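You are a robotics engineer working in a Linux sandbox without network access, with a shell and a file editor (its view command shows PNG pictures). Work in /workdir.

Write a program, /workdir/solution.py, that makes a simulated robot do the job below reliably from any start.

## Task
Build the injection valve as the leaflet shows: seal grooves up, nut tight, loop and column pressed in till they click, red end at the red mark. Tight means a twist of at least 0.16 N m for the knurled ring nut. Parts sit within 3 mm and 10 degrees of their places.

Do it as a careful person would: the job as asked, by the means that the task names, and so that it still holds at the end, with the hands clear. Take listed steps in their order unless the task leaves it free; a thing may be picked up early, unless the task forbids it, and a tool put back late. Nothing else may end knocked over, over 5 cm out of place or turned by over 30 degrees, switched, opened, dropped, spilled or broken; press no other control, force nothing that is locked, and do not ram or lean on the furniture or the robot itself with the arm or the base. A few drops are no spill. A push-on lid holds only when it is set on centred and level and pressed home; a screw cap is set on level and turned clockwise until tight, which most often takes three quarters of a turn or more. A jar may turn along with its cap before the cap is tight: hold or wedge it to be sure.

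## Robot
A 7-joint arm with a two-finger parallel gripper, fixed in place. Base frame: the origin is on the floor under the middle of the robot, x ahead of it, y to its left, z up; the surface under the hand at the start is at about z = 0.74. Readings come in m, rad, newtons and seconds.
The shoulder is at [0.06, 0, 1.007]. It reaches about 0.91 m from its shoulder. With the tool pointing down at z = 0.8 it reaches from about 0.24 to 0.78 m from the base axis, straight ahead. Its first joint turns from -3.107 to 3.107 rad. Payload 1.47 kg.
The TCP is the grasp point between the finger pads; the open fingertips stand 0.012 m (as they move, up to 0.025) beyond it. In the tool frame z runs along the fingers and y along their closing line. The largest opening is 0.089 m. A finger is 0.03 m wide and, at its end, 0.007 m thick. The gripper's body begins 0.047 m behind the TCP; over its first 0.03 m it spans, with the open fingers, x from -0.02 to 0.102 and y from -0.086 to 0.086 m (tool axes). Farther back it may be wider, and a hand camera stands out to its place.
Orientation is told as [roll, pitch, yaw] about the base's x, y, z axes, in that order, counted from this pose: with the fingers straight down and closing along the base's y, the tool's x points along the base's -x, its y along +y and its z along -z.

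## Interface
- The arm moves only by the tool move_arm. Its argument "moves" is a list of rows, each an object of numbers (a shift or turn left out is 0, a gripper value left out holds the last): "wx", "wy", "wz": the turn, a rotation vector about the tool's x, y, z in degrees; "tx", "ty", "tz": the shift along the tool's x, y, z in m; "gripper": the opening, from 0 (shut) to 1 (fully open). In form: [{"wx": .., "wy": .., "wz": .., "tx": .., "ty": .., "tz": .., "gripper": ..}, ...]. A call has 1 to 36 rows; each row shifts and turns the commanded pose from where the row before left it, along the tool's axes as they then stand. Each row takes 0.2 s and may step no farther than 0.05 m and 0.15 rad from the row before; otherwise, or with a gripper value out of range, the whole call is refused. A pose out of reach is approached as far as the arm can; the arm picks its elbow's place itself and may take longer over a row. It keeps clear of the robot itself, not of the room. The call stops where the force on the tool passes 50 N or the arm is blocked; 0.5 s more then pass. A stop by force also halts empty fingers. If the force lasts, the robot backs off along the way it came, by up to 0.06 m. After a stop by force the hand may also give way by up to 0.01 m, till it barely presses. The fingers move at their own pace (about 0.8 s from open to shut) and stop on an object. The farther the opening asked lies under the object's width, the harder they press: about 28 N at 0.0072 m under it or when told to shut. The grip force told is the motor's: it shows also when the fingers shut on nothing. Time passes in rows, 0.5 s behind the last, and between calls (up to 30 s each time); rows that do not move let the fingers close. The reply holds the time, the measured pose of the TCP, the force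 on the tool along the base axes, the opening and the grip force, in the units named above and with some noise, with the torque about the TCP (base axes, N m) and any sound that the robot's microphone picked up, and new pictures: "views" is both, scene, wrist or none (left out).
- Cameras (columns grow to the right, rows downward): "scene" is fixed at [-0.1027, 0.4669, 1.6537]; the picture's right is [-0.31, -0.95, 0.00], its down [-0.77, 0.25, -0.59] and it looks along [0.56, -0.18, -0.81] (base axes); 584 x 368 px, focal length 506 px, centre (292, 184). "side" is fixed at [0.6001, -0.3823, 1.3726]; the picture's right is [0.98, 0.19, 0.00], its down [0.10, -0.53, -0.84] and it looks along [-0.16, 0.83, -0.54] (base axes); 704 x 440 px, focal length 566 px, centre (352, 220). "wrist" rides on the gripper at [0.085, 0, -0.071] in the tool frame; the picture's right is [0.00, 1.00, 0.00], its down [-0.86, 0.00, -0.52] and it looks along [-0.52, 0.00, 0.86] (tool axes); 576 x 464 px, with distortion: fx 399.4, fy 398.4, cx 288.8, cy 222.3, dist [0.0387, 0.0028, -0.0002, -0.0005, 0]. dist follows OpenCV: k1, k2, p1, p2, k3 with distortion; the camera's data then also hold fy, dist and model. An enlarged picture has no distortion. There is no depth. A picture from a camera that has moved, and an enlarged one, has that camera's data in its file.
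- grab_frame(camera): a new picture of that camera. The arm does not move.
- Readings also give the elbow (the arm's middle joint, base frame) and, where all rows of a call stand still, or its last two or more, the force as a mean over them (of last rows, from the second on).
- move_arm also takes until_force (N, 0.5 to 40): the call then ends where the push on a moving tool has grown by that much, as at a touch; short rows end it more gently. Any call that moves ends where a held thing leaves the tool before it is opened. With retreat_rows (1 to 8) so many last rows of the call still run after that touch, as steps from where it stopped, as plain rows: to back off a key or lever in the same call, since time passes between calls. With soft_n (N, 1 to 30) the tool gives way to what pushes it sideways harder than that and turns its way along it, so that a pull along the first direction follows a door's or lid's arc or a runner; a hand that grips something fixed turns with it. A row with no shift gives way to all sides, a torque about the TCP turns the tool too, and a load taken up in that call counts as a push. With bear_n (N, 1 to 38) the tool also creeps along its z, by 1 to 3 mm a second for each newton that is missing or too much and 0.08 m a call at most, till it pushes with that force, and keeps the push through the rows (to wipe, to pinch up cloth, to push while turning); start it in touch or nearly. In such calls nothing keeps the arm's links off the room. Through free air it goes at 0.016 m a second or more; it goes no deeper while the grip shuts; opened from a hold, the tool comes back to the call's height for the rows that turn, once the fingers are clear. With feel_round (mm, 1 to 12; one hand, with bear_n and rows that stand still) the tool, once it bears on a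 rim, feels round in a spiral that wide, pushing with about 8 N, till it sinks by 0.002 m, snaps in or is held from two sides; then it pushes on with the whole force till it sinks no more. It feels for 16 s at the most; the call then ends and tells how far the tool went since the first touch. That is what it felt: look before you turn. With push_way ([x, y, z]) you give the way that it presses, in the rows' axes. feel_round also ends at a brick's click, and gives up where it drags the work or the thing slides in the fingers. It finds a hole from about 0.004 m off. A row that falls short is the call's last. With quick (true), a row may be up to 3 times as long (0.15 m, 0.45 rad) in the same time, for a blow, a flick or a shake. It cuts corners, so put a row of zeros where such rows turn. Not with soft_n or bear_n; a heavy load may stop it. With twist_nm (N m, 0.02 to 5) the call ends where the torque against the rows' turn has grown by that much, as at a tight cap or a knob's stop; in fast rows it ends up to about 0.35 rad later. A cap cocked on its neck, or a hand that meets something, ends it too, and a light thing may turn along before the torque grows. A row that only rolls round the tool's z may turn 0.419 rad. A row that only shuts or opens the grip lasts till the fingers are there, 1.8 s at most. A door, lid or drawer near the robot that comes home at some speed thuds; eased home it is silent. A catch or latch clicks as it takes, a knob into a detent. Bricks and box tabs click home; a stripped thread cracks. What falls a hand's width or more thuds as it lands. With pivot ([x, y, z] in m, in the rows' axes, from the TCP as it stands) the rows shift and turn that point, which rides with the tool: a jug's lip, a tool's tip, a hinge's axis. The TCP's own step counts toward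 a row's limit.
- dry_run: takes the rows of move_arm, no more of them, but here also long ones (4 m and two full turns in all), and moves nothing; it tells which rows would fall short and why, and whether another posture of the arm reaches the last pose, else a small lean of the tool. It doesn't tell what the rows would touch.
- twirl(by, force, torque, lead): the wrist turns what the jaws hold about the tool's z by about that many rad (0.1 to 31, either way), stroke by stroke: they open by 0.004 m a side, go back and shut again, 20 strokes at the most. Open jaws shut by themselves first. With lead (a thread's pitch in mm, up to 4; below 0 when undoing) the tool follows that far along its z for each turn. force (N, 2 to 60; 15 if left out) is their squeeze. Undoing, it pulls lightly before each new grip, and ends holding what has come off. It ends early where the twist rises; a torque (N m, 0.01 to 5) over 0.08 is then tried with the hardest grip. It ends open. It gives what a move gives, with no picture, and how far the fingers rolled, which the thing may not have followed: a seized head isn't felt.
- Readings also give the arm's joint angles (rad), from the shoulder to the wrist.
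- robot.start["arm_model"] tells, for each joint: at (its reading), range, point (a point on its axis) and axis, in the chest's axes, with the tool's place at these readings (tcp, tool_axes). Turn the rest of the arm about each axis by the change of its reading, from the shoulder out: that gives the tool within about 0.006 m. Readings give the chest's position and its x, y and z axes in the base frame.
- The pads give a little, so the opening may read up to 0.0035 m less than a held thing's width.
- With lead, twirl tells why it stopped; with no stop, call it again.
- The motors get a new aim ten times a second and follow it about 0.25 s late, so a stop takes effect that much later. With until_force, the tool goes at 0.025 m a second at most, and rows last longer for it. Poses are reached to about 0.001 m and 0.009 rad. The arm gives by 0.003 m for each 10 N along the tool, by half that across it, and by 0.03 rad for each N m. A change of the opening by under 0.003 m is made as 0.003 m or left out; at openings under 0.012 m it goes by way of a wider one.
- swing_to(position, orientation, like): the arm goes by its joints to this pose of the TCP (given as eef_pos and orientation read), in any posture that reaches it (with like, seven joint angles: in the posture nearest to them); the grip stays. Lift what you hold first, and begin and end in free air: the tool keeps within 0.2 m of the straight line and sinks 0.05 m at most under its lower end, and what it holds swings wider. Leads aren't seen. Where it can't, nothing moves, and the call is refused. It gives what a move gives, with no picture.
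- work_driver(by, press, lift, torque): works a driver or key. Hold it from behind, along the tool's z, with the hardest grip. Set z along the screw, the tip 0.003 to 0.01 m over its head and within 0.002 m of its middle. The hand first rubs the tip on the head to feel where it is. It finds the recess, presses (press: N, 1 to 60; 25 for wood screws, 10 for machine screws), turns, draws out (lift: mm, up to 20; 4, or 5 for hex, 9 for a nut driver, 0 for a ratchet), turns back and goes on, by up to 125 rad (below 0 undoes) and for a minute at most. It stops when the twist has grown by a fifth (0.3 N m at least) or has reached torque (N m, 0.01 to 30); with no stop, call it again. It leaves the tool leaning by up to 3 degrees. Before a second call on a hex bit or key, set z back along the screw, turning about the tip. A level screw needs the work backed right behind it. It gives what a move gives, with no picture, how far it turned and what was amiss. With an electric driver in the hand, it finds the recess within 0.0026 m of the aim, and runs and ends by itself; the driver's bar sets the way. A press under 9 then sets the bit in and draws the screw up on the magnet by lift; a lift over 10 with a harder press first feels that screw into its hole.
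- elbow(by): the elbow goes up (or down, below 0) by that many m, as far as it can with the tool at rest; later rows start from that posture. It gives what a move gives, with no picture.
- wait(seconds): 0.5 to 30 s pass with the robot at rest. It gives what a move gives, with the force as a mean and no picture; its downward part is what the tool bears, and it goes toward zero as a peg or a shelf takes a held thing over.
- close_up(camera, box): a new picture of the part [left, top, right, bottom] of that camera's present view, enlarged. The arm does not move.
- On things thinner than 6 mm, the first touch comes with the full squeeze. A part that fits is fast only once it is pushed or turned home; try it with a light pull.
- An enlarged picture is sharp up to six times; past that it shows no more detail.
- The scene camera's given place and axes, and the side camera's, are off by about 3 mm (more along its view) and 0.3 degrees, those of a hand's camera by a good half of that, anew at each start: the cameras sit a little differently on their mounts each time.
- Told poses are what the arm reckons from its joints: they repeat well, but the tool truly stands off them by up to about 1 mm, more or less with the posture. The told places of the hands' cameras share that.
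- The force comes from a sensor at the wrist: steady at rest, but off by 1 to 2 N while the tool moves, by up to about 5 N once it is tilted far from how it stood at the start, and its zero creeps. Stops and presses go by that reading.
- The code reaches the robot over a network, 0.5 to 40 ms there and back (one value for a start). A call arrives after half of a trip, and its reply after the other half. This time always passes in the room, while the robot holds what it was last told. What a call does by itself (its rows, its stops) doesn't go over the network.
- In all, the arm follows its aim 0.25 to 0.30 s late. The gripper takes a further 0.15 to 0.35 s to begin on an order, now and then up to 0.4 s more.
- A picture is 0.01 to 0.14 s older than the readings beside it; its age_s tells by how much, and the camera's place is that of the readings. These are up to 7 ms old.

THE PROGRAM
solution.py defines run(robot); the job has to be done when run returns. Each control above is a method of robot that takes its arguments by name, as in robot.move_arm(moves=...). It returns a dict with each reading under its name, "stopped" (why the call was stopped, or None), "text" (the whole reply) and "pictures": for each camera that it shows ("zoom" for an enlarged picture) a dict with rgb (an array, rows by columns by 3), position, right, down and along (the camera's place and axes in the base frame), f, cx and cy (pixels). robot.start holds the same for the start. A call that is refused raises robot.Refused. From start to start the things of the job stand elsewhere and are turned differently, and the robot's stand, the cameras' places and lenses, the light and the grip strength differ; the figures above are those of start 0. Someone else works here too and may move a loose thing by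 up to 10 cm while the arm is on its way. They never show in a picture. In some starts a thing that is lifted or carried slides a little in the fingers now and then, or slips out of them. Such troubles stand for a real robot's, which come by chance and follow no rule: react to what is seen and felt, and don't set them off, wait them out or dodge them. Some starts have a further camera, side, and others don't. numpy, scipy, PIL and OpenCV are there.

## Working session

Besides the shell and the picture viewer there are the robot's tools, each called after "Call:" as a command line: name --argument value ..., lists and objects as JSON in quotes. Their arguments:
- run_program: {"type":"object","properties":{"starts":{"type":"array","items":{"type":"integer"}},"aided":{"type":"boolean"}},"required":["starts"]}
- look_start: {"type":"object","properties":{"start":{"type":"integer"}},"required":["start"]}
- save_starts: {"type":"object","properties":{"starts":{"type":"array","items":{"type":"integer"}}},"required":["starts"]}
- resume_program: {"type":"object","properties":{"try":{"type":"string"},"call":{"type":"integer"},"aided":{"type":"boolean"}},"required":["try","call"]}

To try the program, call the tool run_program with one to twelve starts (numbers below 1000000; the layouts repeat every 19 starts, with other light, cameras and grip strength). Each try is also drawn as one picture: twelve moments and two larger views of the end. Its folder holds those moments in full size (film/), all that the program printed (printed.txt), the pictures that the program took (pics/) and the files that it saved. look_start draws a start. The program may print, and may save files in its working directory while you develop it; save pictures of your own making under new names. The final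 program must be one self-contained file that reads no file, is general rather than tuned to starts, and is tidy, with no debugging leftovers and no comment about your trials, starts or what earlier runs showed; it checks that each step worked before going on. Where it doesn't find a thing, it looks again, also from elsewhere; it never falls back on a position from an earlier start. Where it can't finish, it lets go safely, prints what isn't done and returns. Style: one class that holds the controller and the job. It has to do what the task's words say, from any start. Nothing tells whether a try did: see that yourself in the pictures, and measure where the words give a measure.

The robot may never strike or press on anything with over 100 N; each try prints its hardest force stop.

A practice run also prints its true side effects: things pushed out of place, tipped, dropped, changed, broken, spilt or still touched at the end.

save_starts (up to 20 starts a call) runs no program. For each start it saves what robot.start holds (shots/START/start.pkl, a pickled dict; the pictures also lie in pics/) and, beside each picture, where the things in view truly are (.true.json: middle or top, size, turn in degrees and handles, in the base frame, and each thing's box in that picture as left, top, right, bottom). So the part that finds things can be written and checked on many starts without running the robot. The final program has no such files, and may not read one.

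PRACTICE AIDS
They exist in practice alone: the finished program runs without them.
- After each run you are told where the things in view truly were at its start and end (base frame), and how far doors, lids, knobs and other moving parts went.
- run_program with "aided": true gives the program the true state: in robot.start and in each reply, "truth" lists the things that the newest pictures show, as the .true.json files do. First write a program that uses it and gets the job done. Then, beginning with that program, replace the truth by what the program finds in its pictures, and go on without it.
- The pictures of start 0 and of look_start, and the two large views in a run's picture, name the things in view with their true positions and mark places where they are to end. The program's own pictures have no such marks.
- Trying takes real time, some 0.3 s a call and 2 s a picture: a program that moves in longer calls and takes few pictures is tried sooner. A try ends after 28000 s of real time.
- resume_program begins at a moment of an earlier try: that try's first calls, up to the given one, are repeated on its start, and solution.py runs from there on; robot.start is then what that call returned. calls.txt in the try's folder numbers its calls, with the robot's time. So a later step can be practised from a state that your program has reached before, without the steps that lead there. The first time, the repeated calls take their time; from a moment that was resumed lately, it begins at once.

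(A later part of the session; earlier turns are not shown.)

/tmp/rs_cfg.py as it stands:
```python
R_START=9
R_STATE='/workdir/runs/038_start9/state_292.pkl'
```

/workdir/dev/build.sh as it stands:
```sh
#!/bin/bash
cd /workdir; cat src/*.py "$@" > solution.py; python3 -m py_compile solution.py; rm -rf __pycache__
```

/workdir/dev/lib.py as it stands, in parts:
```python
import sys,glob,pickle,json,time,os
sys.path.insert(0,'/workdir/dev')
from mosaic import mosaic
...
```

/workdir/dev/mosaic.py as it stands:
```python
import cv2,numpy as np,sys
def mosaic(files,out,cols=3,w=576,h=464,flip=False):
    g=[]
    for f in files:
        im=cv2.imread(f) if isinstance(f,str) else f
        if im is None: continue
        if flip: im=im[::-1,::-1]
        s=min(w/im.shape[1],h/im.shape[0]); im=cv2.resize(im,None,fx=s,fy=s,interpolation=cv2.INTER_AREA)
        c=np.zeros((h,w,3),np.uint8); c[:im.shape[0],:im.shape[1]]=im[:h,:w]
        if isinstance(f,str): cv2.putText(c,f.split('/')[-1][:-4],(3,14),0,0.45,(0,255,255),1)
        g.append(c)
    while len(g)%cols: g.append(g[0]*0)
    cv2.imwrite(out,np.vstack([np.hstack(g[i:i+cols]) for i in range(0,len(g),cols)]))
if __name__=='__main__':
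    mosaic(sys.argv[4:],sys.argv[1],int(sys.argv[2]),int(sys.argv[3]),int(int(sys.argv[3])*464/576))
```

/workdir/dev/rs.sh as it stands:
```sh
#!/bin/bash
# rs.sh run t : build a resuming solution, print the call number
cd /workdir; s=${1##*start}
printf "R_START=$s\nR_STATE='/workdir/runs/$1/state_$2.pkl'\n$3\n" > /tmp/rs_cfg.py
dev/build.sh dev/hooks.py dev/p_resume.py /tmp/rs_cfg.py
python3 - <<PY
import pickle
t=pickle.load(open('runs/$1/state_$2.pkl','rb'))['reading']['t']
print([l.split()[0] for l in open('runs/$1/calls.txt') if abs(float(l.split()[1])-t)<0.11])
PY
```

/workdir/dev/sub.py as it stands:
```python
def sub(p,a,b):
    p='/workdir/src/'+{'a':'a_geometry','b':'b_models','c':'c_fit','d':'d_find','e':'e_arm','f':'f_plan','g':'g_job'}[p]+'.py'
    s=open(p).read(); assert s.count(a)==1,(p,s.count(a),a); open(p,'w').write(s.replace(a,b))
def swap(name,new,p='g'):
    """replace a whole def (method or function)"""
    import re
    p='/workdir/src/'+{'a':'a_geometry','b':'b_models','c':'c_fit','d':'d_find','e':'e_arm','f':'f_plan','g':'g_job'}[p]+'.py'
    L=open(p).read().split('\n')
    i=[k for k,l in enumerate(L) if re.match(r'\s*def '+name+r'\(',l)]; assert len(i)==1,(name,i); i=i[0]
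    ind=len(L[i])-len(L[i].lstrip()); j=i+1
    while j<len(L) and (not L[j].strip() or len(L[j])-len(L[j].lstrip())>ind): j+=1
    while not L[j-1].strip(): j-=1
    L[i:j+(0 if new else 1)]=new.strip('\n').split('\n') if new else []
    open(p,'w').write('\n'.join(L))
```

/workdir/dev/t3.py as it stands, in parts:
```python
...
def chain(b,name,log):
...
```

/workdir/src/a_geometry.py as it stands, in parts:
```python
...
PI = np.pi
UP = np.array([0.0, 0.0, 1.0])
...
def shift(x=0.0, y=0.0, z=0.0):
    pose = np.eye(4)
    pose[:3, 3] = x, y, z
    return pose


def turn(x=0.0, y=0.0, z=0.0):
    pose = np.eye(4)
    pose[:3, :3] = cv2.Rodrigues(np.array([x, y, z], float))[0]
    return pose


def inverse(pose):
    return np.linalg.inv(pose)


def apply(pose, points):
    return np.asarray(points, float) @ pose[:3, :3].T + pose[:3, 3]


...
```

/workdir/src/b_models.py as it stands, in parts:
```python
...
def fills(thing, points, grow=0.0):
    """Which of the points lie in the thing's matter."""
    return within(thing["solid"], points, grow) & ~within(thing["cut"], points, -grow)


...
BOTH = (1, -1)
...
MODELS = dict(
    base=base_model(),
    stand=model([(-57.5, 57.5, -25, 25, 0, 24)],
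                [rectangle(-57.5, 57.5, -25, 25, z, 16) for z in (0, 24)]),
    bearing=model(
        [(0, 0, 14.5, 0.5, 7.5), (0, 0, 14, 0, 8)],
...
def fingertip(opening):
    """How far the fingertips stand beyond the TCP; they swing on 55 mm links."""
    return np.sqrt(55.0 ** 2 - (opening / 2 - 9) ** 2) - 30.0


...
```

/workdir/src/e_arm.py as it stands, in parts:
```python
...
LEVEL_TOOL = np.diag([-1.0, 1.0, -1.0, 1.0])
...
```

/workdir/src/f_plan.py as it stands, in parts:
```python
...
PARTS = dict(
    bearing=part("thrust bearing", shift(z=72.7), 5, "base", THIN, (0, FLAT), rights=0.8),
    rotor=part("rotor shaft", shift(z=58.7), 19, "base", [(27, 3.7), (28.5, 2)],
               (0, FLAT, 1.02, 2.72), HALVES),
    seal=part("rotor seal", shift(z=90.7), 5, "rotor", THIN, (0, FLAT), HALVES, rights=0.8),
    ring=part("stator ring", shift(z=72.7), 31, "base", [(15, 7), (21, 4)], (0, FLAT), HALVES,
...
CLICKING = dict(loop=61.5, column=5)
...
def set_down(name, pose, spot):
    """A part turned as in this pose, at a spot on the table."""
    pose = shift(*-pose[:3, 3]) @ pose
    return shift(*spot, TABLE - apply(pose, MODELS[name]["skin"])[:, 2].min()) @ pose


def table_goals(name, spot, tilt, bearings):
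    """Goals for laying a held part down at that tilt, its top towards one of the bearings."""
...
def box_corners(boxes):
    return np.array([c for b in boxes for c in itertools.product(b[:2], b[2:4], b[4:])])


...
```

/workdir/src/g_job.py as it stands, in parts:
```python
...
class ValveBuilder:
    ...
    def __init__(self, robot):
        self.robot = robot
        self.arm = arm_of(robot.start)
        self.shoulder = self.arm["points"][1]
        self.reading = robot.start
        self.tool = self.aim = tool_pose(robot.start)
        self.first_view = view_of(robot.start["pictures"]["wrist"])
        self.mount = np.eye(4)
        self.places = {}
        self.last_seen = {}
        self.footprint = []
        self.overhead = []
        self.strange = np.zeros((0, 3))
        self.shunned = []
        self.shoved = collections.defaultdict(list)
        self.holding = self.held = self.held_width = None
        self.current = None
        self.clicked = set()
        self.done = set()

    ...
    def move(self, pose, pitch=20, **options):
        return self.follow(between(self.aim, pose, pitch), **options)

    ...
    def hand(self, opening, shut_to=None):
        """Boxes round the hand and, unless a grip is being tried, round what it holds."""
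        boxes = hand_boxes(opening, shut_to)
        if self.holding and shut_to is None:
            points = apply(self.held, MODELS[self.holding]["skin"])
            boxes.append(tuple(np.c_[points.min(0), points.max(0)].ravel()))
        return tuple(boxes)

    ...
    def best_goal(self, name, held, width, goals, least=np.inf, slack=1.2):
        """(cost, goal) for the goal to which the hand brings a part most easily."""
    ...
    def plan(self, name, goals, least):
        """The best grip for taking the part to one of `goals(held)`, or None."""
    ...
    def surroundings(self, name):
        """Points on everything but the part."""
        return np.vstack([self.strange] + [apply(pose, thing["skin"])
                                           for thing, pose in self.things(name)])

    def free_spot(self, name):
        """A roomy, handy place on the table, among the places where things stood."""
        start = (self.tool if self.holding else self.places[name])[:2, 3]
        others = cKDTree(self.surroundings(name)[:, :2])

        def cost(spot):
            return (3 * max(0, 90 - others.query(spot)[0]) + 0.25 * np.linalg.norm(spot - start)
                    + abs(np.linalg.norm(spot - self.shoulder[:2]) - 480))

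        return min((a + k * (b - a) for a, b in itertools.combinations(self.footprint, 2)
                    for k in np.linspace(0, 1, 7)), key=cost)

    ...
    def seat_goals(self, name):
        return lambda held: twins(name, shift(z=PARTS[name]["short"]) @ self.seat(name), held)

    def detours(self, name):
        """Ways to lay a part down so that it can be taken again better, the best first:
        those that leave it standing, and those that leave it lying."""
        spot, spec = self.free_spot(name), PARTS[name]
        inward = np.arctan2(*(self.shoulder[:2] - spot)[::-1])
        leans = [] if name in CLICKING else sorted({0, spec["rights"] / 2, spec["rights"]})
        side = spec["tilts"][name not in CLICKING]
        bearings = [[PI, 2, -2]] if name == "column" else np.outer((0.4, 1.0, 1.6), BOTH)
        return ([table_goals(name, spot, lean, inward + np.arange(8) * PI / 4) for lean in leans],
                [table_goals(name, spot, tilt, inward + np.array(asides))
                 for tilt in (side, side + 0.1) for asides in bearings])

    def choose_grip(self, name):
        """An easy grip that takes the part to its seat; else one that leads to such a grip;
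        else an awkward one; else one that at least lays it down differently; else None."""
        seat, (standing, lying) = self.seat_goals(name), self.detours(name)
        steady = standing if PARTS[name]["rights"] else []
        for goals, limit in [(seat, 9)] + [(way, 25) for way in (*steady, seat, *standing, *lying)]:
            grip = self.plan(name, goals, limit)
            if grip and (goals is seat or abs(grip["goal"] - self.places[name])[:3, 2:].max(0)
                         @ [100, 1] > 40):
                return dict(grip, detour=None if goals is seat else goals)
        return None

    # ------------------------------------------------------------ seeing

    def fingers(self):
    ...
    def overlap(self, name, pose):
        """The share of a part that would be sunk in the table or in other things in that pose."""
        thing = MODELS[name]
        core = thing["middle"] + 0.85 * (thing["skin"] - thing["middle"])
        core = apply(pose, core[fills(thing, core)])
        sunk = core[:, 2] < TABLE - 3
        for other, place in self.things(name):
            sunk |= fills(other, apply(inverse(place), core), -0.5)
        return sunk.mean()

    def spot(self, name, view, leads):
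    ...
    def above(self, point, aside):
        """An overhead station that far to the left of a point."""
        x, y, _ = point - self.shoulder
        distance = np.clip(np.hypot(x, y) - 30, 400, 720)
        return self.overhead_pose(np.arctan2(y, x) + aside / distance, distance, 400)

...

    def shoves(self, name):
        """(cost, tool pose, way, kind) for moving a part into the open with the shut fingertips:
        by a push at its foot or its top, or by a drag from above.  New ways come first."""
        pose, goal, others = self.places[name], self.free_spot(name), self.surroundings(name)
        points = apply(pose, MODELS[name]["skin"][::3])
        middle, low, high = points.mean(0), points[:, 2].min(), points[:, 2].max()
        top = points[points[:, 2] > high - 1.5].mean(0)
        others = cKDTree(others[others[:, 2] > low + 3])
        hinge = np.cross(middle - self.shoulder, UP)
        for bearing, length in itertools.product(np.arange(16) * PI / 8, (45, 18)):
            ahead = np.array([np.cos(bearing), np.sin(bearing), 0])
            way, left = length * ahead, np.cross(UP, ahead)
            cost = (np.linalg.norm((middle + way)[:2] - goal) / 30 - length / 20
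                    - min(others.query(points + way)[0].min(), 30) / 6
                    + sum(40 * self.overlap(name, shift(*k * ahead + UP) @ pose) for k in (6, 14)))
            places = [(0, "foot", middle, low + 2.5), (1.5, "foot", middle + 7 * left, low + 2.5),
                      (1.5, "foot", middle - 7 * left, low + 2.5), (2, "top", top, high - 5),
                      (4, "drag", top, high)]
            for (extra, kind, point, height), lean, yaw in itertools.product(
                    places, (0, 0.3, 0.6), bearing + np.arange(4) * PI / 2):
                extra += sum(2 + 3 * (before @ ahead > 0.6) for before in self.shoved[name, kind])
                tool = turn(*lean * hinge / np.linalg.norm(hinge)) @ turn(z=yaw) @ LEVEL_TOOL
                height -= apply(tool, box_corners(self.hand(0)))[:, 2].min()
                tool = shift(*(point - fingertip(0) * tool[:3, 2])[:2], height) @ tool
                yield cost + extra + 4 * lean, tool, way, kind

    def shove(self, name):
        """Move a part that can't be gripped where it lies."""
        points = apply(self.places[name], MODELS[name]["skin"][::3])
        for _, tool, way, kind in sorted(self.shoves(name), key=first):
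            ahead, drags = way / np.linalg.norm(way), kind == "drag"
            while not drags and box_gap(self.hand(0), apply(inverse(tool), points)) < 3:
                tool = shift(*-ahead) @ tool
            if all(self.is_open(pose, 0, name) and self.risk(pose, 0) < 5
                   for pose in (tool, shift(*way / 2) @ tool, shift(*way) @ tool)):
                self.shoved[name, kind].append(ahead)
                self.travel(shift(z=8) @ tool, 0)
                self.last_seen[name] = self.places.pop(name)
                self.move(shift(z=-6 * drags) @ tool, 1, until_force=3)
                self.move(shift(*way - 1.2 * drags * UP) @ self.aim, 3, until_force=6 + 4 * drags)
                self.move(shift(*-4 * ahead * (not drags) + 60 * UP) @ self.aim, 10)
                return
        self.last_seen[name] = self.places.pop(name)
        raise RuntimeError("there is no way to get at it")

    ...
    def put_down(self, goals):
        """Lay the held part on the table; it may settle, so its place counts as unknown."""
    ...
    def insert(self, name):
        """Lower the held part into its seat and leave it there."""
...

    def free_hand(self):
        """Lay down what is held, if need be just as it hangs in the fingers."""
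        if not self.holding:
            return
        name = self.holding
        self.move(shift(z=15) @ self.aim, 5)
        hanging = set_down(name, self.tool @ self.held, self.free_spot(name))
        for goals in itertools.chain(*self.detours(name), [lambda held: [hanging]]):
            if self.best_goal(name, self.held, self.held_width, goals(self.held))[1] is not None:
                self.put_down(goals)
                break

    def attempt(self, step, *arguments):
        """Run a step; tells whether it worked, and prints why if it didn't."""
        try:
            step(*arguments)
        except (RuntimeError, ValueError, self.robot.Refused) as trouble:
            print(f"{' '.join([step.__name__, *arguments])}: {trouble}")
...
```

View /workdir/m.png

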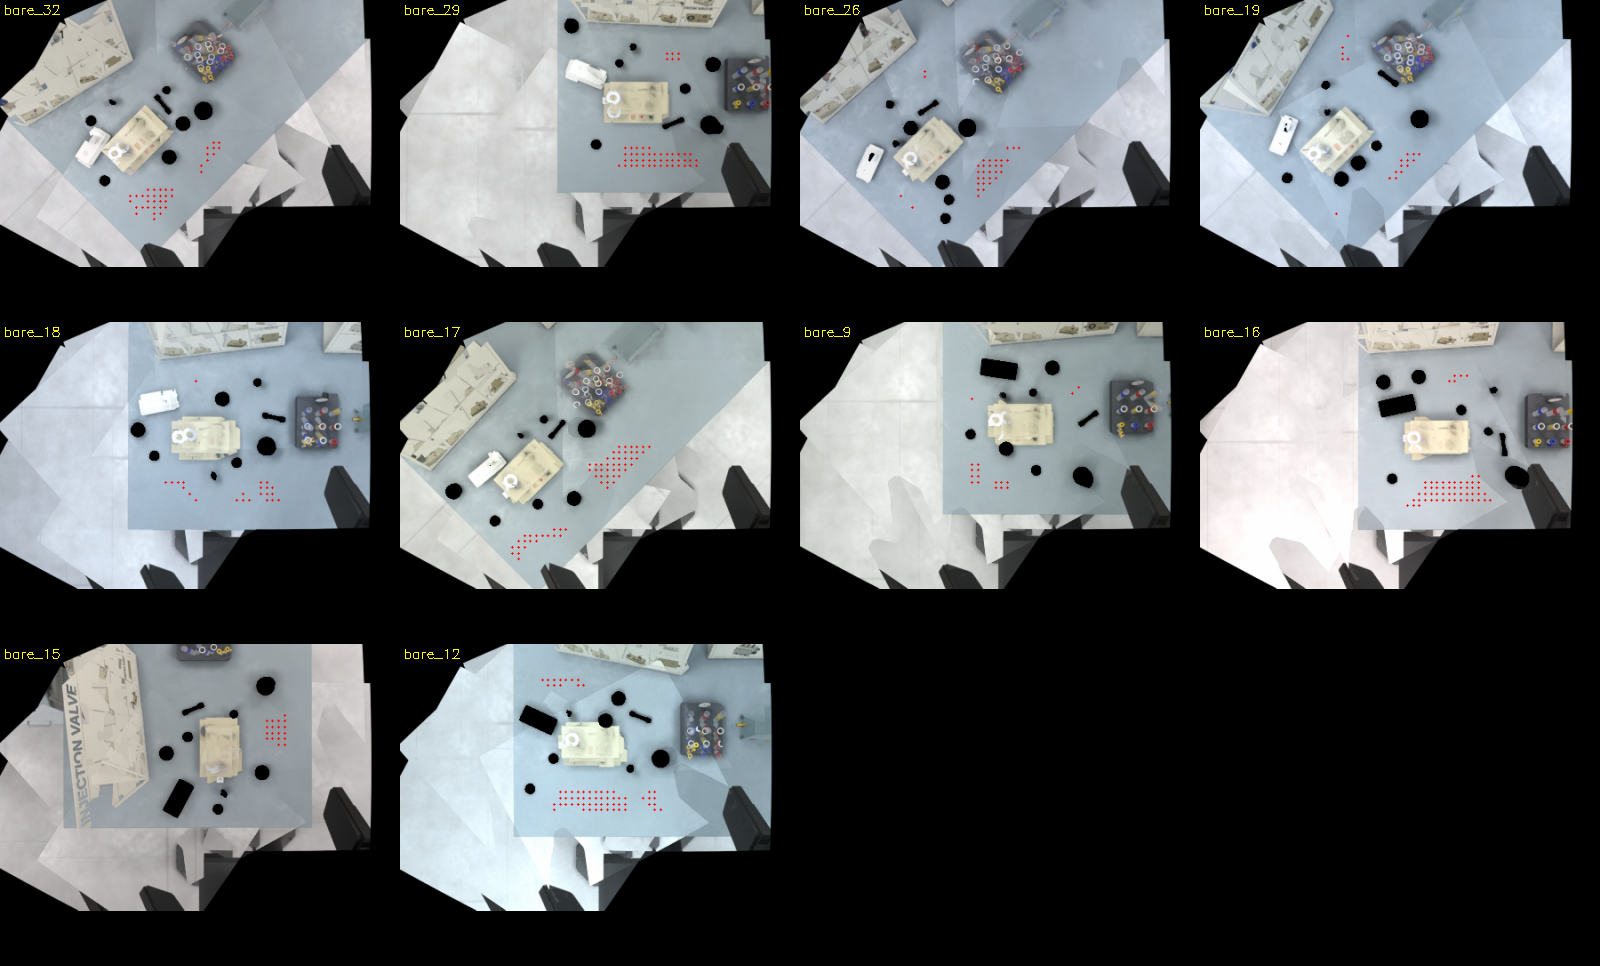

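```bash
cd /workdir && cp -r src /tmp/src_bak12 && python3 - <<'E'
import sys; sys.path.insert(0,'/workdir/dev')
from sub import *
swap('free_spot','''    def free_spots(self, name):
        """A few roomy, handy places on the table, among the places where things stood."""
        start = (self.tool if self.holding else self.places[name])[:2, 3]
        others, best = cKDTree(self.surroundings(name)[:, :2]), []

        def cost(spot):
            return (3 * max(0, 90 - others.query(spot)[0]) + 0.25 * np.linalg.norm(spot - start)
                    + abs(np.linalg.norm(spot - self.shoulder[:2]) - 480))

        for spot in sorted((a + k * (b - a) for a, b in itertools.combinations(self.footprint, 2)
                            for k in np.linspace(0, 1, 7)), key=cost):
            if not best or others.query(spot)[0] > 45 and cKDTree(best).query(spot)[0] > 70:
                best.append(spot)
        return best[:3]
''','g')
sub('g','''    def detours(self, name):
        """Ways to lay a part down so that it can be taken again better, the best first:
        those that leave it standing, and those that leave it lying."""
        spot, spec = self.free_spot(name), PARTS[name]
        inward = np.arctan2(*(self.shoulder[:2] - spot)[::-1])
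''','''    def detours(self, name, spot):
        """Ways to lay a part down so that it can be taken again better, the best first:
        those that leave it standing, and those that leave it lying."""
        spec, inward = PARTS[name], np.arctan2(*(self.shoulder[:2] - spot)[::-1])
''')
swap('choose_grip','''    def choose_grip(self, name):
        """An easy grip that takes the part to its seat; else one that leads to such a grip;
        else an awkward one; else one that at least lays it down differently; else None."""
        seat = self.seat_goals(name)
        standing, lying = (sum(ways, []) for ways in zip(
            *(self.detours(name, spot) for spot in self.free_spots(name))))
        steady = standing if PARTS[name]["rights"] else []
        for goals, limit in [(seat, 9)] + [(way, 25) for way in (*steady, seat, *standing, *lying)]:
            grip = self.plan(name, goals, limit)
            if grip and (goals is seat or abs(grip["goal"] - self.places[name])[:3, 2:].max(0)
                         @ [100, 1] > 40):
                return dict(grip, detour=None if goals is seat else goals)
        return None
''','g')
E
grep -n "def swap" -A14 dev/sub.py
```

```text
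4:def swap(name,new,p='g'):
5-    """replace a whole def (method or function)"""
6-    import re
7-    p='/workdir/src/'+{'a':'a_geometry','b':'b_models','c':'c_fit','d':'d_find','e':'e_arm','f':'f_plan','g':'g_job'}[p]+'.py'
8-    L=open(p).read().split('\n')
9-    i=[k for k,l in enumerate(L) if re.match(r'\s*def '+name+r'\(',l)]; assert len(i)==1,(name,i); i=i[0]
10-    ind=len(L[i])-len(L[i].lstrip()); j=i+1
11-    while j<len(L) and (not L[j].strip() or len(L[j])-len(L[j].lstrip())>ind): j+=1
12-    while not L[j-1].strip(): j-=1
13-    L[i:j+(0 if new else 1)]=new.strip('\n').split('\n') if new else []
14-    open(p,'w').write('\n'.join(L))
```

```bash
cd /workdir && python3 - <<'E'
import sys; sys.path.insert(0,'/workdir/dev')
from sub import *
swap('detours','''    def detours(self, name):
        """Ways to lay a part down so that it can be taken again better, the best first:
        those that leave it standing, and those that leave it lying."""
        spec, standing, lying = PARTS[name], [], []
        leans = [] if name in CLICKING else sorted({0, spec["rights"] / 2, spec["rights"]})
        side = spec["tilts"][name not in CLICKING]
        bearings = [[PI, 2, -2]] if name == "column" else np.outer((0.4, 1.0, 1.6), BOTH)
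        for spot in self.free_spots(name):
            inward = np.arctan2(*(self.shoulder[:2] - spot)[::-1])
            standing += [table_goals(name, spot, lean, inward + np.arange(8) * PI / 4)
                         for lean in leans]
            lying += [table_goals(name, spot, tilt, inward + np.array(asides))
                      for tilt in (side, side + 0.1) for asides in bearings]
        return standing, lying
''','g')
swap('choose_grip','''    def choose_grip(self, name):
        """An easy grip that takes the part to its seat; else one that leads to such a grip;
        else an awkward one; else one that at least lays it down differently; else None."""
        seat, (standing, lying) = self.seat_goals(name), self.detours(name)
        ways = [*standing, seat] if PARTS[name]["rights"] else [seat, *standing]
        for goals, limit in [(seat, 9)] + [(way, 25) for way in ways + lying]:
            grip = self.plan(name, goals, limit)
            if grip and (goals is seat or abs(grip["goal"] - self.places[name])[:3, 2:].max(0)
                         @ [100, 1] > 40):
                return dict(grip, detour=None if goals is seat else goals)
        return None
''','g')
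swap('free_hand','''    def free_hand(self):
        """Lay down what is held; if need be as it hangs in the fingers, or where it came from."""
        if not self.holding:
            return
        name, origin = self.holding, self.last_seen[self.holding]
        self.move(shift(z=15) @ self.aim, 5)
        spots = [*self.free_spots(name), origin[:2, 3]]

        def hanging(held):
            return [set_down(name, turn(z=k * PI / 4) @ self.tool @ held, spot)
                    for spot in spots for k in range(8)]

        for goals in itertools.chain(*self.detours(name), [hanging, lambda held: [origin]]):
            if self.best_goal(name, self.held, self.held_width, goals(self.held))[1] is not None:
                self.put_down(goals)
                break
''','g')
sub('g','self.places[name], self.free_spot(name), self.surroundings(name)','self.places[name], self.free_spots(name)[0], self.surroundings(name)')
sub('g','''        top = points[points[:, 2] > high - 1.5].mean(0)
''','''        tops = points[points[:, 2] > high - 1]
        top = tops.mean(0)
''')
sub('g','''(4, "drag", top, high)]''','''(4, "drag", tops[cKDTree(tops).query(top)[1]], high)]''')
sub('g','''                height -= apply(tool, box_corners(self.hand(0)))[:, 2].min()
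                tool = shift(*(point - fingertip(0) * tool[:3, 2])[:2], height) @ tool
                yield cost + extra + 4 * lean, tool, way, kind
''','''                corners = apply(tool, box_corners(self.hand(0)))
                lowest = corners[corners[:, 2] < corners[:, 2].min() + 0.5].mean(0)
                yield (cost + extra + 4 * lean, shift(*np.r_[point[:2], height] - lowest) @ tool,
                       way, kind)
''')
E
dev/rs.sh 040_start19 584; cat dev/p_resume.py
```

```text
['309']


# ======== dev: resume from a pickled state
_init = _B.__init__
def _resume_init(self, robot):
    import collections
    class _R0: pass
    r0 = _R0(); r0.start = _pickle.load(open(f'/workdir/shots/{R_START}/start.pkl', 'rb'))
    _init(self, r0)
    self.__dict__.update(_pickle.load(open(R_STATE, 'rb')))
    self.robot, self.overhead = robot, []
    import os
    f = os.path.dirname(R_STATE) + '/overhead.pkl'
    if os.path.exists(f): self.overhead = [dict(v, tone=v['tone'].astype(np.float32)) for v in _pickle.load(open(f, 'rb'))]
    self.note(robot.move_arm(moves=[{}]))
_B.__init__ = _resume_init
_B.survey = _B.calibrate = lambda self: None
```

Call:
resume_program --try "040_start19" --call 309 --aided true

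```text
start 19: the program ran to its end; ended at 1835 s after 860 calls; force stops 0; side effects: none; picture: runs/041_start19/film.png
truly, at the start (base frame, m): thrust bearing middle [0.411, 0.308, 0.744], turned 45.0 degrees; rotor shaft middle [0.521, 0.471, 0.759], turned -120.0 degrees; rotor seal middle [0.303, 0.606, 0.744], turned 69.0 degrees; stator ring middle [0.353, 0.367, 0.753], turned 87.0 degrees; stator middle [0.299, 0.425, 0.751], turned -48.0 degrees; waste vial middle [0.616, 0.475, 0.764], turned -150.0 degrees; knurled ring nut middle [0.501, 0.158, 0.765], turned -86.0 degrees; sample loop middle [0.472, 0.606, 0.788], turned -22.0 degrees; trap column middle [0.638, 0.266, 0.747], turned 54.0 degrees
truly, at the end (base frame, m): thrust bearing middle [0.393, 0.47, 0.817], turned 45.0 degrees; rotor shaft middle [0.392, 0.47, 0.818], turned 134.0 degrees; rotor seal middle [0.392, 0.47, 0.835], turned 134.0 degrees; stator ring middle [0.392, 0.47, 0.826], turned 135.0 degrees; stator middle [0.392, 0.47, 0.85], turned -45.0 degrees; waste vial middle [0.616, 0.475, 0.764], turned -150.0 degrees; knurled ring nut middle [0.393, 0.47, 0.827], turned 179.0 degrees; sample loop middle [0.47, 0.64, 0.745], turned 63.0 degrees; trap column middle [0.638, 0.266, 0.747], turned 54.0 degrees; blue fraction tube middle [0.709, 0.262, 0.789], turned -45.0 degrees; red fraction tube middle [0.74, 0.231, 0.789], turned -45.0 degrees; vacuum gauge middle [0.772, 0.262, 0.788], turned -45.0 degrees; blue sorbent cartridge middle [0.678, 0.231, 0.777], turned -45.0 degrees; yellow sorbent cartridge middle [0.709, 0.2, 0.777], turned -45.0 degrees; yellow fraction tube middle [0.771, 0.2, 0.789], turned -45.0 degrees; yellow stopcock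 middle [0.644, 0.197, 0.775], turned -45.0 degrees
install loop: it could not be brought into a fit position | install loop: it was not found | install loop: it was not found | install loop: it was not found | install loop: it was not found | install loop: it was not found | install loop: it was not found | Not fitted: sample loop, trap column, waste vial
```

```bash
cd /workdir && grep -v "^   o" runs/041_start19/log.txt | sed 's/ T\[[^]]*\]//' | cut -c1-130 | head -75
```

```text
[593] pin_down loop 0.67 ERR[-1.2 -0.7 -0.4] true y55.0 t91
[593 cpu3] search loop [503.6 649.9 744.6] y54.9 t90.0 up0.0 ERR[-1.2 -0.7 -0.4] true y55.0 t91
[593 cpu2] choose_grip loop NONE
[602]  F[ 0.   0.8 -0.1] w0.0 tool [479.8 650.4 838.9] y156.8 t16.9 :: 
[606]  F[-0.1  0.6 -0.4] w0.0 tool [479.4 651.7 776.6] y156.7 t17.1 :: 
[608]  F[0.1 0.5 0. ] w0.0 tool [479.6 651.8 769.2] y156.7 t17.2 :: 
[610]  F[ 0.1  0.3 -0.2] w0.0 tool [496.7 644.6 769.2] y156.7 t17.2 :: 
[612]  F[-0.2  0.5 -0.2] w0.0 tool [492.7 646.6 828.7] y157.2 t17.2 :: 
[612 cpu2] shove loop [492.7 646.6 828.7] y157.2 t17.2
[614]  F[-0.1  0.3 -0.2] w0.0 tool [484.2 634.2 970.1] y157.2 t17.2 :: 
[622] pin_down loop 0.65 ERR[-1.6 -0.7 -0. ] true y58.0 t91
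[622] search loop [504.5 647.8 745. ] y57.6 t90.0 up0.0 ERR[-1.6 -0.7 -0. ] true y58.0 t91
[622 cpu2] choose_grip loop NONE
[631]  F[ 0.1  0.5 -0.4] w0.0 tool [505.7 640.5 839.1] y135.4 t17.2 :: 
[634]  F[ 0.2  0.6 -0.2] w0.0 tool [506.4 640.  784.7] y135.3 t17.3 :: 
[637]  F[0.1 0.1 0.5] w0.0 tool [506.5 640.9 773.4] y135.3 t17.3 :: stopped in row 15: FORCE
[641]  F[-0.9  1.7  2.9] w0.0 tool [538.  610.  773.5] y135.3 t17.5 :: 
[643]  F[ 0.1  0.1 -0.7] w0.0 tool [537.1 609.3 831.3] y135.3 t17.3 :: 
[643 cpu1] shove loop [537.1 609.3 831.3] y135.3 t17.3
[645]  F[-0.4  0.3 -0.6] w0.0 tool [533.1 603.7 969.1] y135.3 t17.3 :: 
[653] pin_down loop 0.65 ERR[-1.5 -0.8  0.1] true y56.0 t91
[653] search loop [529.  624.3 745.1] y56.2 t90.0 up0.0 ERR[-1.5 -0.8  0.1] true y56.0 t91
[653 cpu2] choose_grip loop NONE
[662]  F[-0.2  0.4 -0.2] w0.0 tool [591.  571.5 840.5] y-44.6 t17.1 :: 
[665]  F[-0.1  0.4 -0.1] w0.0 tool [591.2 570.1 776.4] y-44.6 t17.1 :: 
[668]  F[ 0.   0.5 -0.1] w0.0 tool [591.6 570.4 767.9] y-45.1 t17.1 :: 
[671]  F[ 0.   0.4 -0.2] w0.0 tool [559.8 603.  767.7] y-45.0 t17.1 :: 
[673]  F[ 0.   0.3 -0.3] w0.0 tool [562.6 600.5 828.2] y-45.1 t17.1 :: 
[673 cpu2] shove loop [562.6 600.5 828.2] y-45.1 t17.1
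[676]  F[-0.1  0.3 -0.5] w0.0 tool [552.5 587.6 969.1] y-45.1 t17.1 :: 
[684] pin_down loop 0.63 ERR[-1.   0.1 -0.3] true y56.0 t91
[684] search loop [499.6 653.4 744.7] y55.7 t90.0 up0.0 ERR[-1.   0.1 -0.3] true y56.0 t91
[684 cpu2] choose_grip loop NONE
[692]  F[-0.2  0.6 -0.4] w0.0 tool [474.3 655.2 839.2] y157.2 t16.9 :: 
[696]  F[-0.1  0.5 -0.3] w0.0 tool [474.8 655.3 779.6] y157.1 t17.0 :: 
[698]  F[-0.1  0.5 -0.2] w0.0 tool [475.6 655.  771.3] y156.6 t17.0 :: 
[700]  F[-0.1  0.5 -0.2] w0.0 tool [491.9 647.9 771.4] y156.6 t17.0 :: 
[702]  F[ 0.   0.2 -0.8] w0.0 tool [488.1 649.5 831.2] y156.6 t17.2 :: 
[702 cpu1] shove loop [488.1 649.5 831.2] y156.6 t17.2
[704]  F[-0.2  0.5 -0.4] w0.0 tool [478.7 635.8 970. ] y156.6 t17.2 :: 
[712] pin_down loop 0.62 ERR[-0.6  0.3 -0.1] true y58.0 t91
[712] search loop [500.5 652.8 744.9] y57.4 t90.0 up-0.0 ERR[-0.6  0.3 -0.1] true y58.0 t91
[712 cpu2] choose_grip loop NONE
[720]  F[ 0.1  0.  -0.2] w0.0 tool [529.2 595.7 840.3] y-23.0 t17.4 :: 
[723]  F[ 0.   0.7 -0.4] w0.0 tool [528.3 596.3 776.9] y-23.5 t17.4 :: 
[726]  F[ 0.1  0.6 -0.1] w0.0 tool [528.4 595.6 769.7] y-22.9 t17.1 :: 
[728]  F[-0.5  0.6  2.1] w0.0 tool [534.7 610.3 772.6] y-22.9 t17.1 :: stopped in row 7: FORCE
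[730]  F[-0.3  0.1 -0.4] w0.0 tool [532.5 606.1 829.8] y-22.9 t17.1 :: 
[730 cpu2] shove loop [532.5 606.1 829.8] y-22.9 t17.1
[732]  F[ 0.   0.5 -0.4] w0.0 tool [528.1 599.8 968.2] y-22.9 t17.1 :: 
[741] pin_down loop 0.63 ERR[-1.1 -0.  -0.4] true y57.0 t91
[741 cpu3] search loop [501.  654.5 744.6] y57.4 t90.0 up0.0 ERR[-1.1 -0.  -0.4] true y57.0 t91
[741 cpu2] choose_grip loop NONE
[752]  F[ 0.1  0.2 -0.4] w0.0 tool [533.8 600.2 839.2] y-88.8 t17.2 :: 
[755]  F[ 0.2  0.5 -0.1] w0.0 tool [533.8 600.1 780.3] y-88.8 t17.2 :: 
[757]  F[ 0.2  0.6 -0.4] w0.0 tool [533.8 600.  773.2] y-88.8 t17.2 :: 
[760]  F[-1.2 -0.7  1.4] w0.0 tool [532.9 618.3 773.2] y-88.7 t17.2 :: 
[762]  F[ 0.2  0.7 -0.6] w0.0 tool [533.5 614.3 831.9] y-88.8 t17.2 :: 
[762 cpu1] shove loop [533.5 614.3 831.9] y-88.8 t17.2
[765]  F[ 0.2  0.4 -0.5] w0.0 tool [528.2 608.4 969.6] y-88.8 t17.2 :: 
[776] pin_down loop 0.62 ERR[-1.1  0.7 -0.3] true y55.0 t91
[776 cpu3] search loop [502.8 658.5 744.7] y54.8 t90.0 up-0.0 ERR[-1.1  0.7 -0.3] true y55.0 t91
[776 cpu2] choose_grip loop NONE
[784]  F[0.3 0.2 0.1] w0.0 tool [522.2 628.7 841.2] y-25.0 t34.6 :: 
[787]  F[-0.1  0.4 -0.4] w0.0 tool [522.7 628.7 783.9] y-24.8 t34.5 :: 
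[791]  F[0.2 0.5 0.1] w0.0 tool [523. 629. 773.] y-24.8 t34.5 :: stopped in row 15: FORCE
[794]  F[ 0.   0.4 -0.7] w0.0 tool [481.9 646.4 771.6] y-24.8 t34.4 :: 
[796]  F[ 0.   0.4 -0.8] w0.0 tool [481.1 646.4 831.7] y-24.8 t34.4 :: 
[796 cpu1] shove loop [481.1 646.4 831.7] y-24.8 t34.4
install loop: it could not be brought into a fit position
[796 cpu36] attempt === ('loop',) False
[798]  F[ 0.1  0.3 -1.2] w0.0 tool [481.8 646.5 969.5] y-24.8 t34.4 :: 
[806] pin_down loop 0.65 ERR[-1.1  0.3 -0.5] true y61.0 t91
[806] search loop [471.  665.2 744.5] y61.2 t90.0 up-0.0 ERR[-1.1  0.3 -0.5] true y61.0 t91
[806 cpu2] choose_grip loop NONE
```

View /workdir/runs/041_start19/film.png

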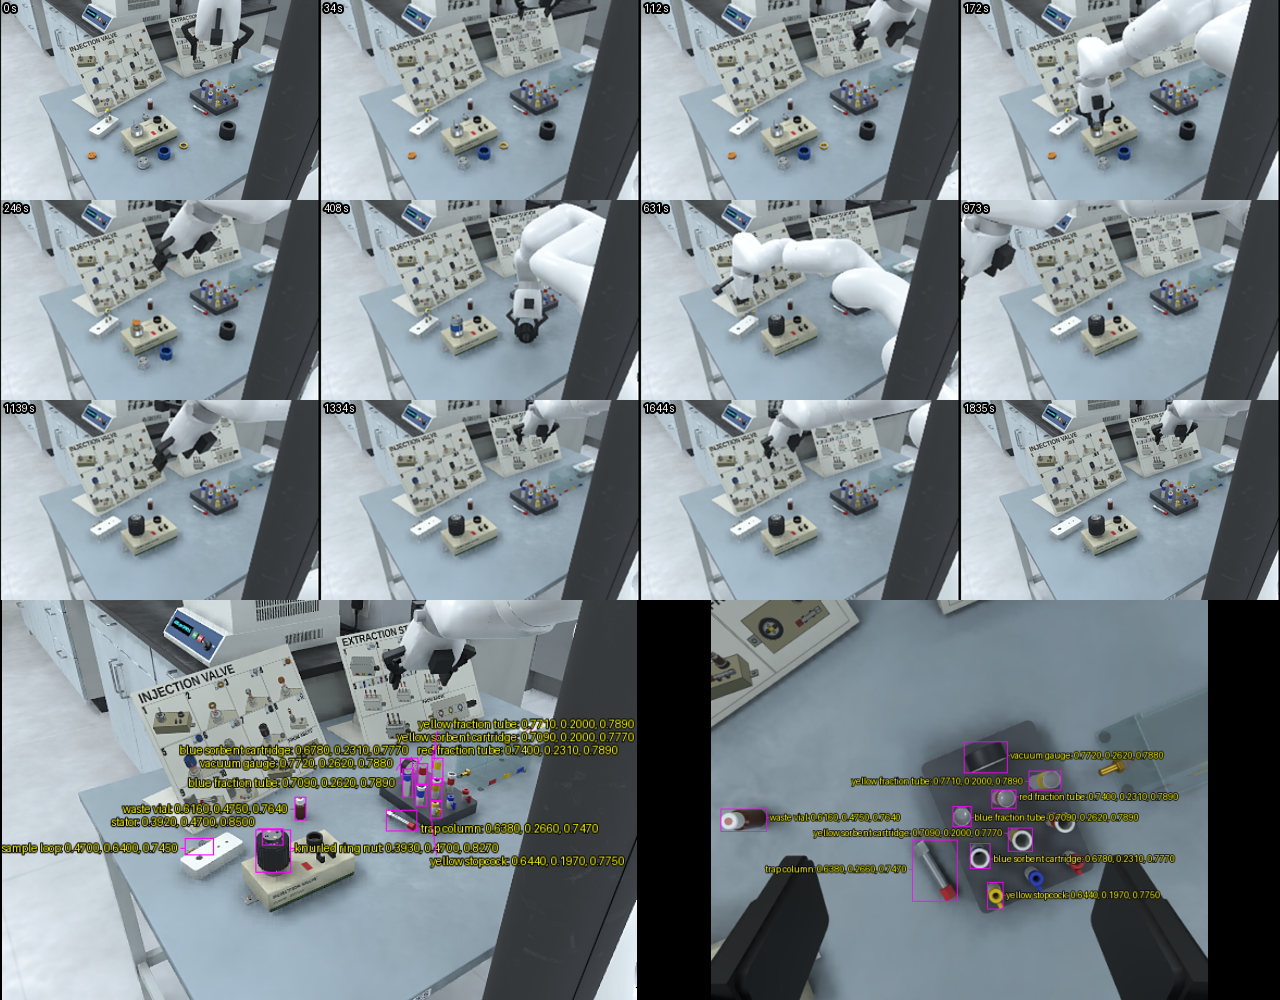

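```bash
cd /workdir && grep -n "" runs/041_start19/log.txt | sed -n '/^[0-9]*:\[806 cpu2\] choose/,$p' | sed 's/ T\[[^]]*\]//' | cut -c1-130 | head -40; ls runs/041_start19/pics | wc -l
```

```text
129:[806 cpu2] choose_grip loop NONE
130:[815]  F[ 0.3  0.4 -0.4] w0.0 tool [534.9 615.3 839.9] y-44.6 t17.4 :: 
131:[818]  F[ 0.2  0.5 -0.6] w0.0 tool [534.7 614.9 779.1] y-44.5 t17.3 :: 
132:[820]  F[ 0.1  0.3 -0.6] w0.0 tool [534.7 614.7 770.8] y-44.5 t17.3 :: 
133:[824]  F[ 0.1  0.2 -0.5] w0.0 tool [504.  646.8 770.2] y-44.5 t17.3 :: 
134:[826]  F[ 0.3  0.4 -0.6] w0.0 tool [506.3 643.5 829.8] y-44.5 t17.4 :: 
135:[826 cpu2] shove loop [506.3 643.5 829.8] y-44.5 t17.4
136:[829]  F[-0.2  1.1 -0.1] w0.0 tool [498.3 630.6 970.1] y-44.5 t17.4 :: 
137:   o55 loop 0.68 n145 [436.3 682.  745.3] y77.8 t89.4 d[-0.1 -0.1  0.4]
138:   o56 loop 0.74 n158 [436.3 682.1 745. ] y77.8 t90.0 d[0.  0.1 0.1]
139:   o57 loop 0.62 n138 [436.4 681.8 745.8] y76.8 t86.0 d[-0.2 -0.5  3.3]
140:   o58 loop 0.64 n136 [436.  681.6 748.2] y77.5 t88.7 d[ 0.4  0.3 -3.6]
141:   o59 loop 0.68 n149 [436.5 681.7 745. ] y78.2 t86.0 d[ 0.7  0.4 -4.7]
142:   o60 loop 0.45 n100 [442.5 680.6 744.3] y84.4 t48.6 d[ 0.   0.1 -0.5]
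143:   o61 loop 0.65 n140 [436.  681.6 747.9] y77.8 t89.9 d[  1.3   1.4 -10.9]
144:   o62 loop 0.39 n91 [435.9 680.8 755. ] y85.8 t63.9 d[ 0.3 -0.5 -2. ]
145:   o63 loop 0.34 n54 [437.4 690.6 752.1] y-120.1 t86.4 d[ 0.3  0.4 -2.7]
146:   o64 loop 0.44 n100 [435.1 679.3 759.5] y73.7 t82.3 d[ 0.7  0.  -3.4]
147:   o65 loop 0.62 n274 [436.3 682.1 744.4] y78.0 t89.3 d[-0.4 -0.4 -0.1]
148:   o66 loop 0.66 n300 [436.6 682.2 744.9] y77.7 t90.0 d[ 0.3  0.1 -0. ]
149:[840] pin_down loop 0.66 ERR[-1.4 -0.4 -0.1] true y78.0 t91
150:[840 cpu3] search loop [436.6 682.2 744.9] y77.7 t90.0 up-0.0 ERR[-1.4 -0.4 -0.1] true y78.0 t91
151:[840 cpu2] choose_grip loop NONE
152:[846]  F[ 0.4  0.3 -0.6] w0.0 tool [469.3 700.3 839.5] y95.0 t34.4 :: 
153:[849]  F[ 0.   0.4 -0.5] w0.0 tool [469.1 700.1 780.2] y94.9 t34.3 :: 
154:[851]  F[ 0.3  0.2 -0.5] w0.0 tool [468.9 699.9 772.5] y94.9 t34.3 :: 
155:[855]  F[ 0.6  1.  -0.3] w0.0 tool [468.4 654.2 773.3] y94.9 t34.5 :: 
156:[857]  F[ 0.1  0.4 -0.5] w0.0 tool [469.  658.2 832.9] y94.9 t34.4 :: 
157:[857] shove loop [469.  658.2 832.9] y94.9 t34.4
158:[859]  F[ 0.  -0.2 -0.4] w0.0 tool [468.8 658.4 970. ] y94.9 t34.3 :: 
159:   o67 loop 0.67 n93 [440.6 653.8 744.9] y62.8 t89.5 d[ 0.1 -0.2 -0.1]
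160:   o68 loop 0.69 n95 [440.6 653.8 745. ] y62.9 t90.0 d[-0. -0.  0.]
161:   o69 loop 0.71 n103 [441.2 653.8 741.9] y63.0 t84.6 d[ 0.3  0.1 -2.5]
162:   o70 loop 0.70 n100 [441.3 654.  739.2] y62.8 t78.6 d[ 0.6  0.3 -5.5]
163:   o71 loop 0.40 n87 [445.6 650.4 760.2] y80.0 t43.3 d[ 1.1  0.2 -7.5]
164:   o72 loop 0.57 n83 [442.  653.5 743.1] y59.0 t70.3 d[ 1.4  0.1 -6.1]
165:   o73 loop 0.61 n81 [439.2 653.  756.2] y63.1 t89.7 d[ 0.4  0.1 -3.4]
166:   o74 loop 0.45 n76 [444.5 662.6 751.9] y-154.2 t85.6 d[ 0.3  0.1 -1.9]
167:   o75 loop 0.33 n58 [447.5 660.6 775.1] y162.6 t56.7 d[ 0.5  0.8 -0.2]
168:   o76 loop 0.32 n32 [481.2 627.9 801.3] y62.3 t12.8 d[-0.3 -0.2 -0.2]
1078
```

```bash
cd /workdir && sed -n '169,180p' runs/041_start19/log.txt | cut -c1-150; grep pin_down runs/041_start19/log.txt | tail -n +10 | cut -c1-60 | head -12; python3 dev/mosaic.py m.png 3 450 runs/041_start19/o68_loop.jpg runs/041_start19/o068_loop.jpg runs/041_start19/o078_loop.jpg runs/041_start19/o079_loop.jpg 2>&1 | tail -1
```

```text
   o77 loop 0.57 n162 [441.2 653.8 744.6] y63.9 t88.7 d[-0.2 -0.8 -0.9]
   o78 loop 0.65 n182 [441.1 655.1 744.6] y62.5 t90.0 d[-0.1  1.2 -0.3]
[867] pin_down loop 0.00 ERR[-1.6  0.9 -0.4] true y63.0 t91
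   o79 loop 0.72 n96 [441.  654.8 744.7] y62.9 t89.9 d[-0.  -0.1 -0.2]
   o80 loop 0.49 n58 [442.5 651.2 756.5] y63.9 t77.3 d[-0.4  0.4 -1.7]
   o81 loop 0.41 n93 [447.5 646.9 765. ] y62.1 t83.6 d[-0.4  0.6 -2.2]
   o82 loop 0.43 n70 [447.8 645.2 774.7] y71.3 t58.0 d[-0.3  0.3 -0.1]
   o83 loop 0.39 n91 [451.3 640.  788.7] y52.7 t72.4 d[ 0.2  0.2 -0. ]
   o84 loop 0.38 n70 [449.9 641.3 783.5] y66.7 t56.1 d[0.4 0.4 0.8]
   o85 loop 0.34 n79 [460.7 627.9 813.4] y52.0 t42.0 d[ 0.3 -0.6 -0.5]
   o86 loop 0.34 n77 [451.9 636.  794.1] y48.1 t71.6 d[-0.4 -1.1 -1.6]
   o87 loop 0.31 n38 [700.6 200.  794.8] y5.4 t32.0 d[ 1.   0.2 -1.3]
[867] pin_down loop 0.00 ERR[-1.6  0.9 -0.4] true y63.0 t91
[889] pin_down loop 0.00 ERR[ 354.2 -522.2    5.6] true y63.
[912] pin_down loop 0.00 ERR[ 353.4 -506.3   13.7] true y63.
[919] pin_down loop 0.00 ERR[-1.5  0.7 -0.4] true y63.0 t91
[926] pin_down loop 0.00 ERR[-1.3  0.5 -0.1] true y63.0 t91
[930] pin_down loop 0.00 ERR[-1.6 -0.2 -0.2] true y63.0 t91
[945] pin_down loop 0.23 ERR[ 375.9 -602.6   27.1] true y63.
[947] pin_down loop 0.06 ERR[ 503.9 -651.3   35.1] true y63.
[966] pin_down loop 0.30 ERR[ 0.8  1.4 27.9] true y63.0 t91
[1009] pin_down loop 0.29 ERR[ 343.8 -509.6   29.1] true y63
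[1021] pin_down loop 0.25 ERR[ 357.1 -505.    27.3] true y63
[1030] pin_down loop 0.00 ERR[-1.8  0.4 -0.3] true y63.0 t91
[ WARN:0@0.008] global loadsave.cpp:275 findDecoder imread_('runs/041_start19/o68_loop.jpg'): can't open/read file: check file path/integrity
```

```bash
cd /workdir && python3 - <<'E'
import sys; sys.path.insert(0,'/workdir/dev')
from sub import *
sub('g','''        """The share of a part that would be sunk in the table or in other things in that pose."""
''','''        """The share of a part that would be sunk in the table or in other things in that pose;
        the stand is loose, and may have been nudged."""
''')
sub('g','''            sunk |= fills(other, apply(inverse(place), core), -0.5)
''','''            sunk |= fills(other, apply(inverse(place), core),
                          -7 if other is MODELS["stand"] else -0.5)
''')
swap('shoves','''    def shoves(self, name):
        """(cost, tool pose, way, kind) for moving a part into the open with the shut fingertips:
        by a push at its foot or its top, or by a drag from above.  What has been tried with the
        part in this place comes last."""
        pose, goal, others = self.places[name], self.free_spots(name)[0], self.surroundings(name)
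        points = apply(pose, MODELS[name]["skin"][::3])
        middle, low, high = points.mean(0), points[:, 2].min(), points[:, 2].max()
        tops = points[points[:, 2] > high - 1]
        top, others = tops.mean(0), cKDTree(others[others[:, 2] > low + 3])
        hinge = np.cross(middle - self.shoulder, UP)
        tried = [(kind, ahead) for where, kind, ahead in self.shoved
                 if np.linalg.norm(where - middle) < 14]
        for bearing, length in itertools.product(np.arange(16) * PI / 8, (45, 18)):
            ahead = np.array([np.cos(bearing), np.sin(bearing), 0])
            way, left = length * ahead, np.cross(UP, ahead)
            cost = (np.linalg.norm((middle + way)[:2] - goal) / 20 - length / 20
                    - min(others.query(points + way)[0].min(), 30) / 6
                    + sum(40 * self.overlap(name, shift(*k * ahead + UP) @ pose)
                          for k in (6, 14, length)))
            places = [(0, "foot", middle, low + 2.5), (1.5, "foot", middle + 7 * left, low + 2.5),
                      (1.5, "foot", middle - 7 * left, low + 2.5), (2, "top", top, high - 5),
                      (3, "drag", tops[cKDTree(tops).query(top)[1]], high)]
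            for (extra, kind, point, height), lean, yaw in itertools.product(
                    places, (0, 0.3, 0.6), bearing + np.arange(4) * PI / 2):
                extra += sum(2 + 3 * (before @ ahead > 0.6) for how, before in tried if how == kind)
                tool = turn(*lean * hinge / np.linalg.norm(hinge)) @ turn(z=yaw) @ LEVEL_TOOL
                corners = apply(tool, box_corners(self.hand(0)))
                lowest = corners[corners[:, 2] < corners[:, 2].min() + 0.5].mean(0)
                yield (cost + extra + 4 * lean, shift(*np.r_[point[:2], height] - lowest) @ tool,
                       way, kind)
''','g')
sub('g','self.shoved[name, kind].append(ahead)','self.shoved.append((points.mean(0), kind, ahead))')
sub('g','self.shoved = collections.defaultdict(list)','self.shoved = []')
sub('a','import collections\n','')
E
sed -i 's/    self.robot, self.overhead = robot, \[\]/    self.robot, self.overhead, self.shoved = robot, [], []/' dev/p_resume.py; grep -n collections src/*.py; dev/rs.sh 040_start19 584
```

```text
['309']
```

Call:
resume_program --try "040_start19" --call 309 --aided true

```text
start 19: the program ran to its end; ended at 918 s after 165 calls; force stops 0; side effects: none; picture: runs/042_start19/film.png
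truly, at the start (base frame, m): thrust bearing middle [0.411, 0.308, 0.744], turned 45.0 degrees; rotor shaft middle [0.521, 0.471, 0.759], turned -120.0 degrees; rotor seal middle [0.303, 0.606, 0.744], turned 69.0 degrees; stator ring middle [0.353, 0.367, 0.753], turned 87.0 degrees; stator middle [0.299, 0.425, 0.751], turned -48.0 degrees; waste vial middle [0.616, 0.475, 0.764], turned -150.0 degrees; knurled ring nut middle [0.501, 0.158, 0.765], turned -86.0 degrees; sample loop middle [0.472, 0.606, 0.788], turned -22.0 degrees; trap column middle [0.638, 0.266, 0.747], turned 54.0 degrees
truly, at the end (base frame, m): stator middle [0.392, 0.47, 0.85], turned -45.0 degrees; waste vial middle [0.481, 0.417, 0.809], turned -149.0 degrees; knurled ring nut middle [0.393, 0.47, 0.827], turned 179.0 degrees; sample loop middle [0.392, 0.47, 0.885], turned 134.0 degrees; trap column middle [0.439, 0.387, 0.797], turned -45.0 degrees; valve parts stand middle [0.448, 0.616, 0.752], turned -22.0 degrees; valve leaflet middle [0.738, 0.642, 0.873], turned -31.0 degrees
The valve is built.
```

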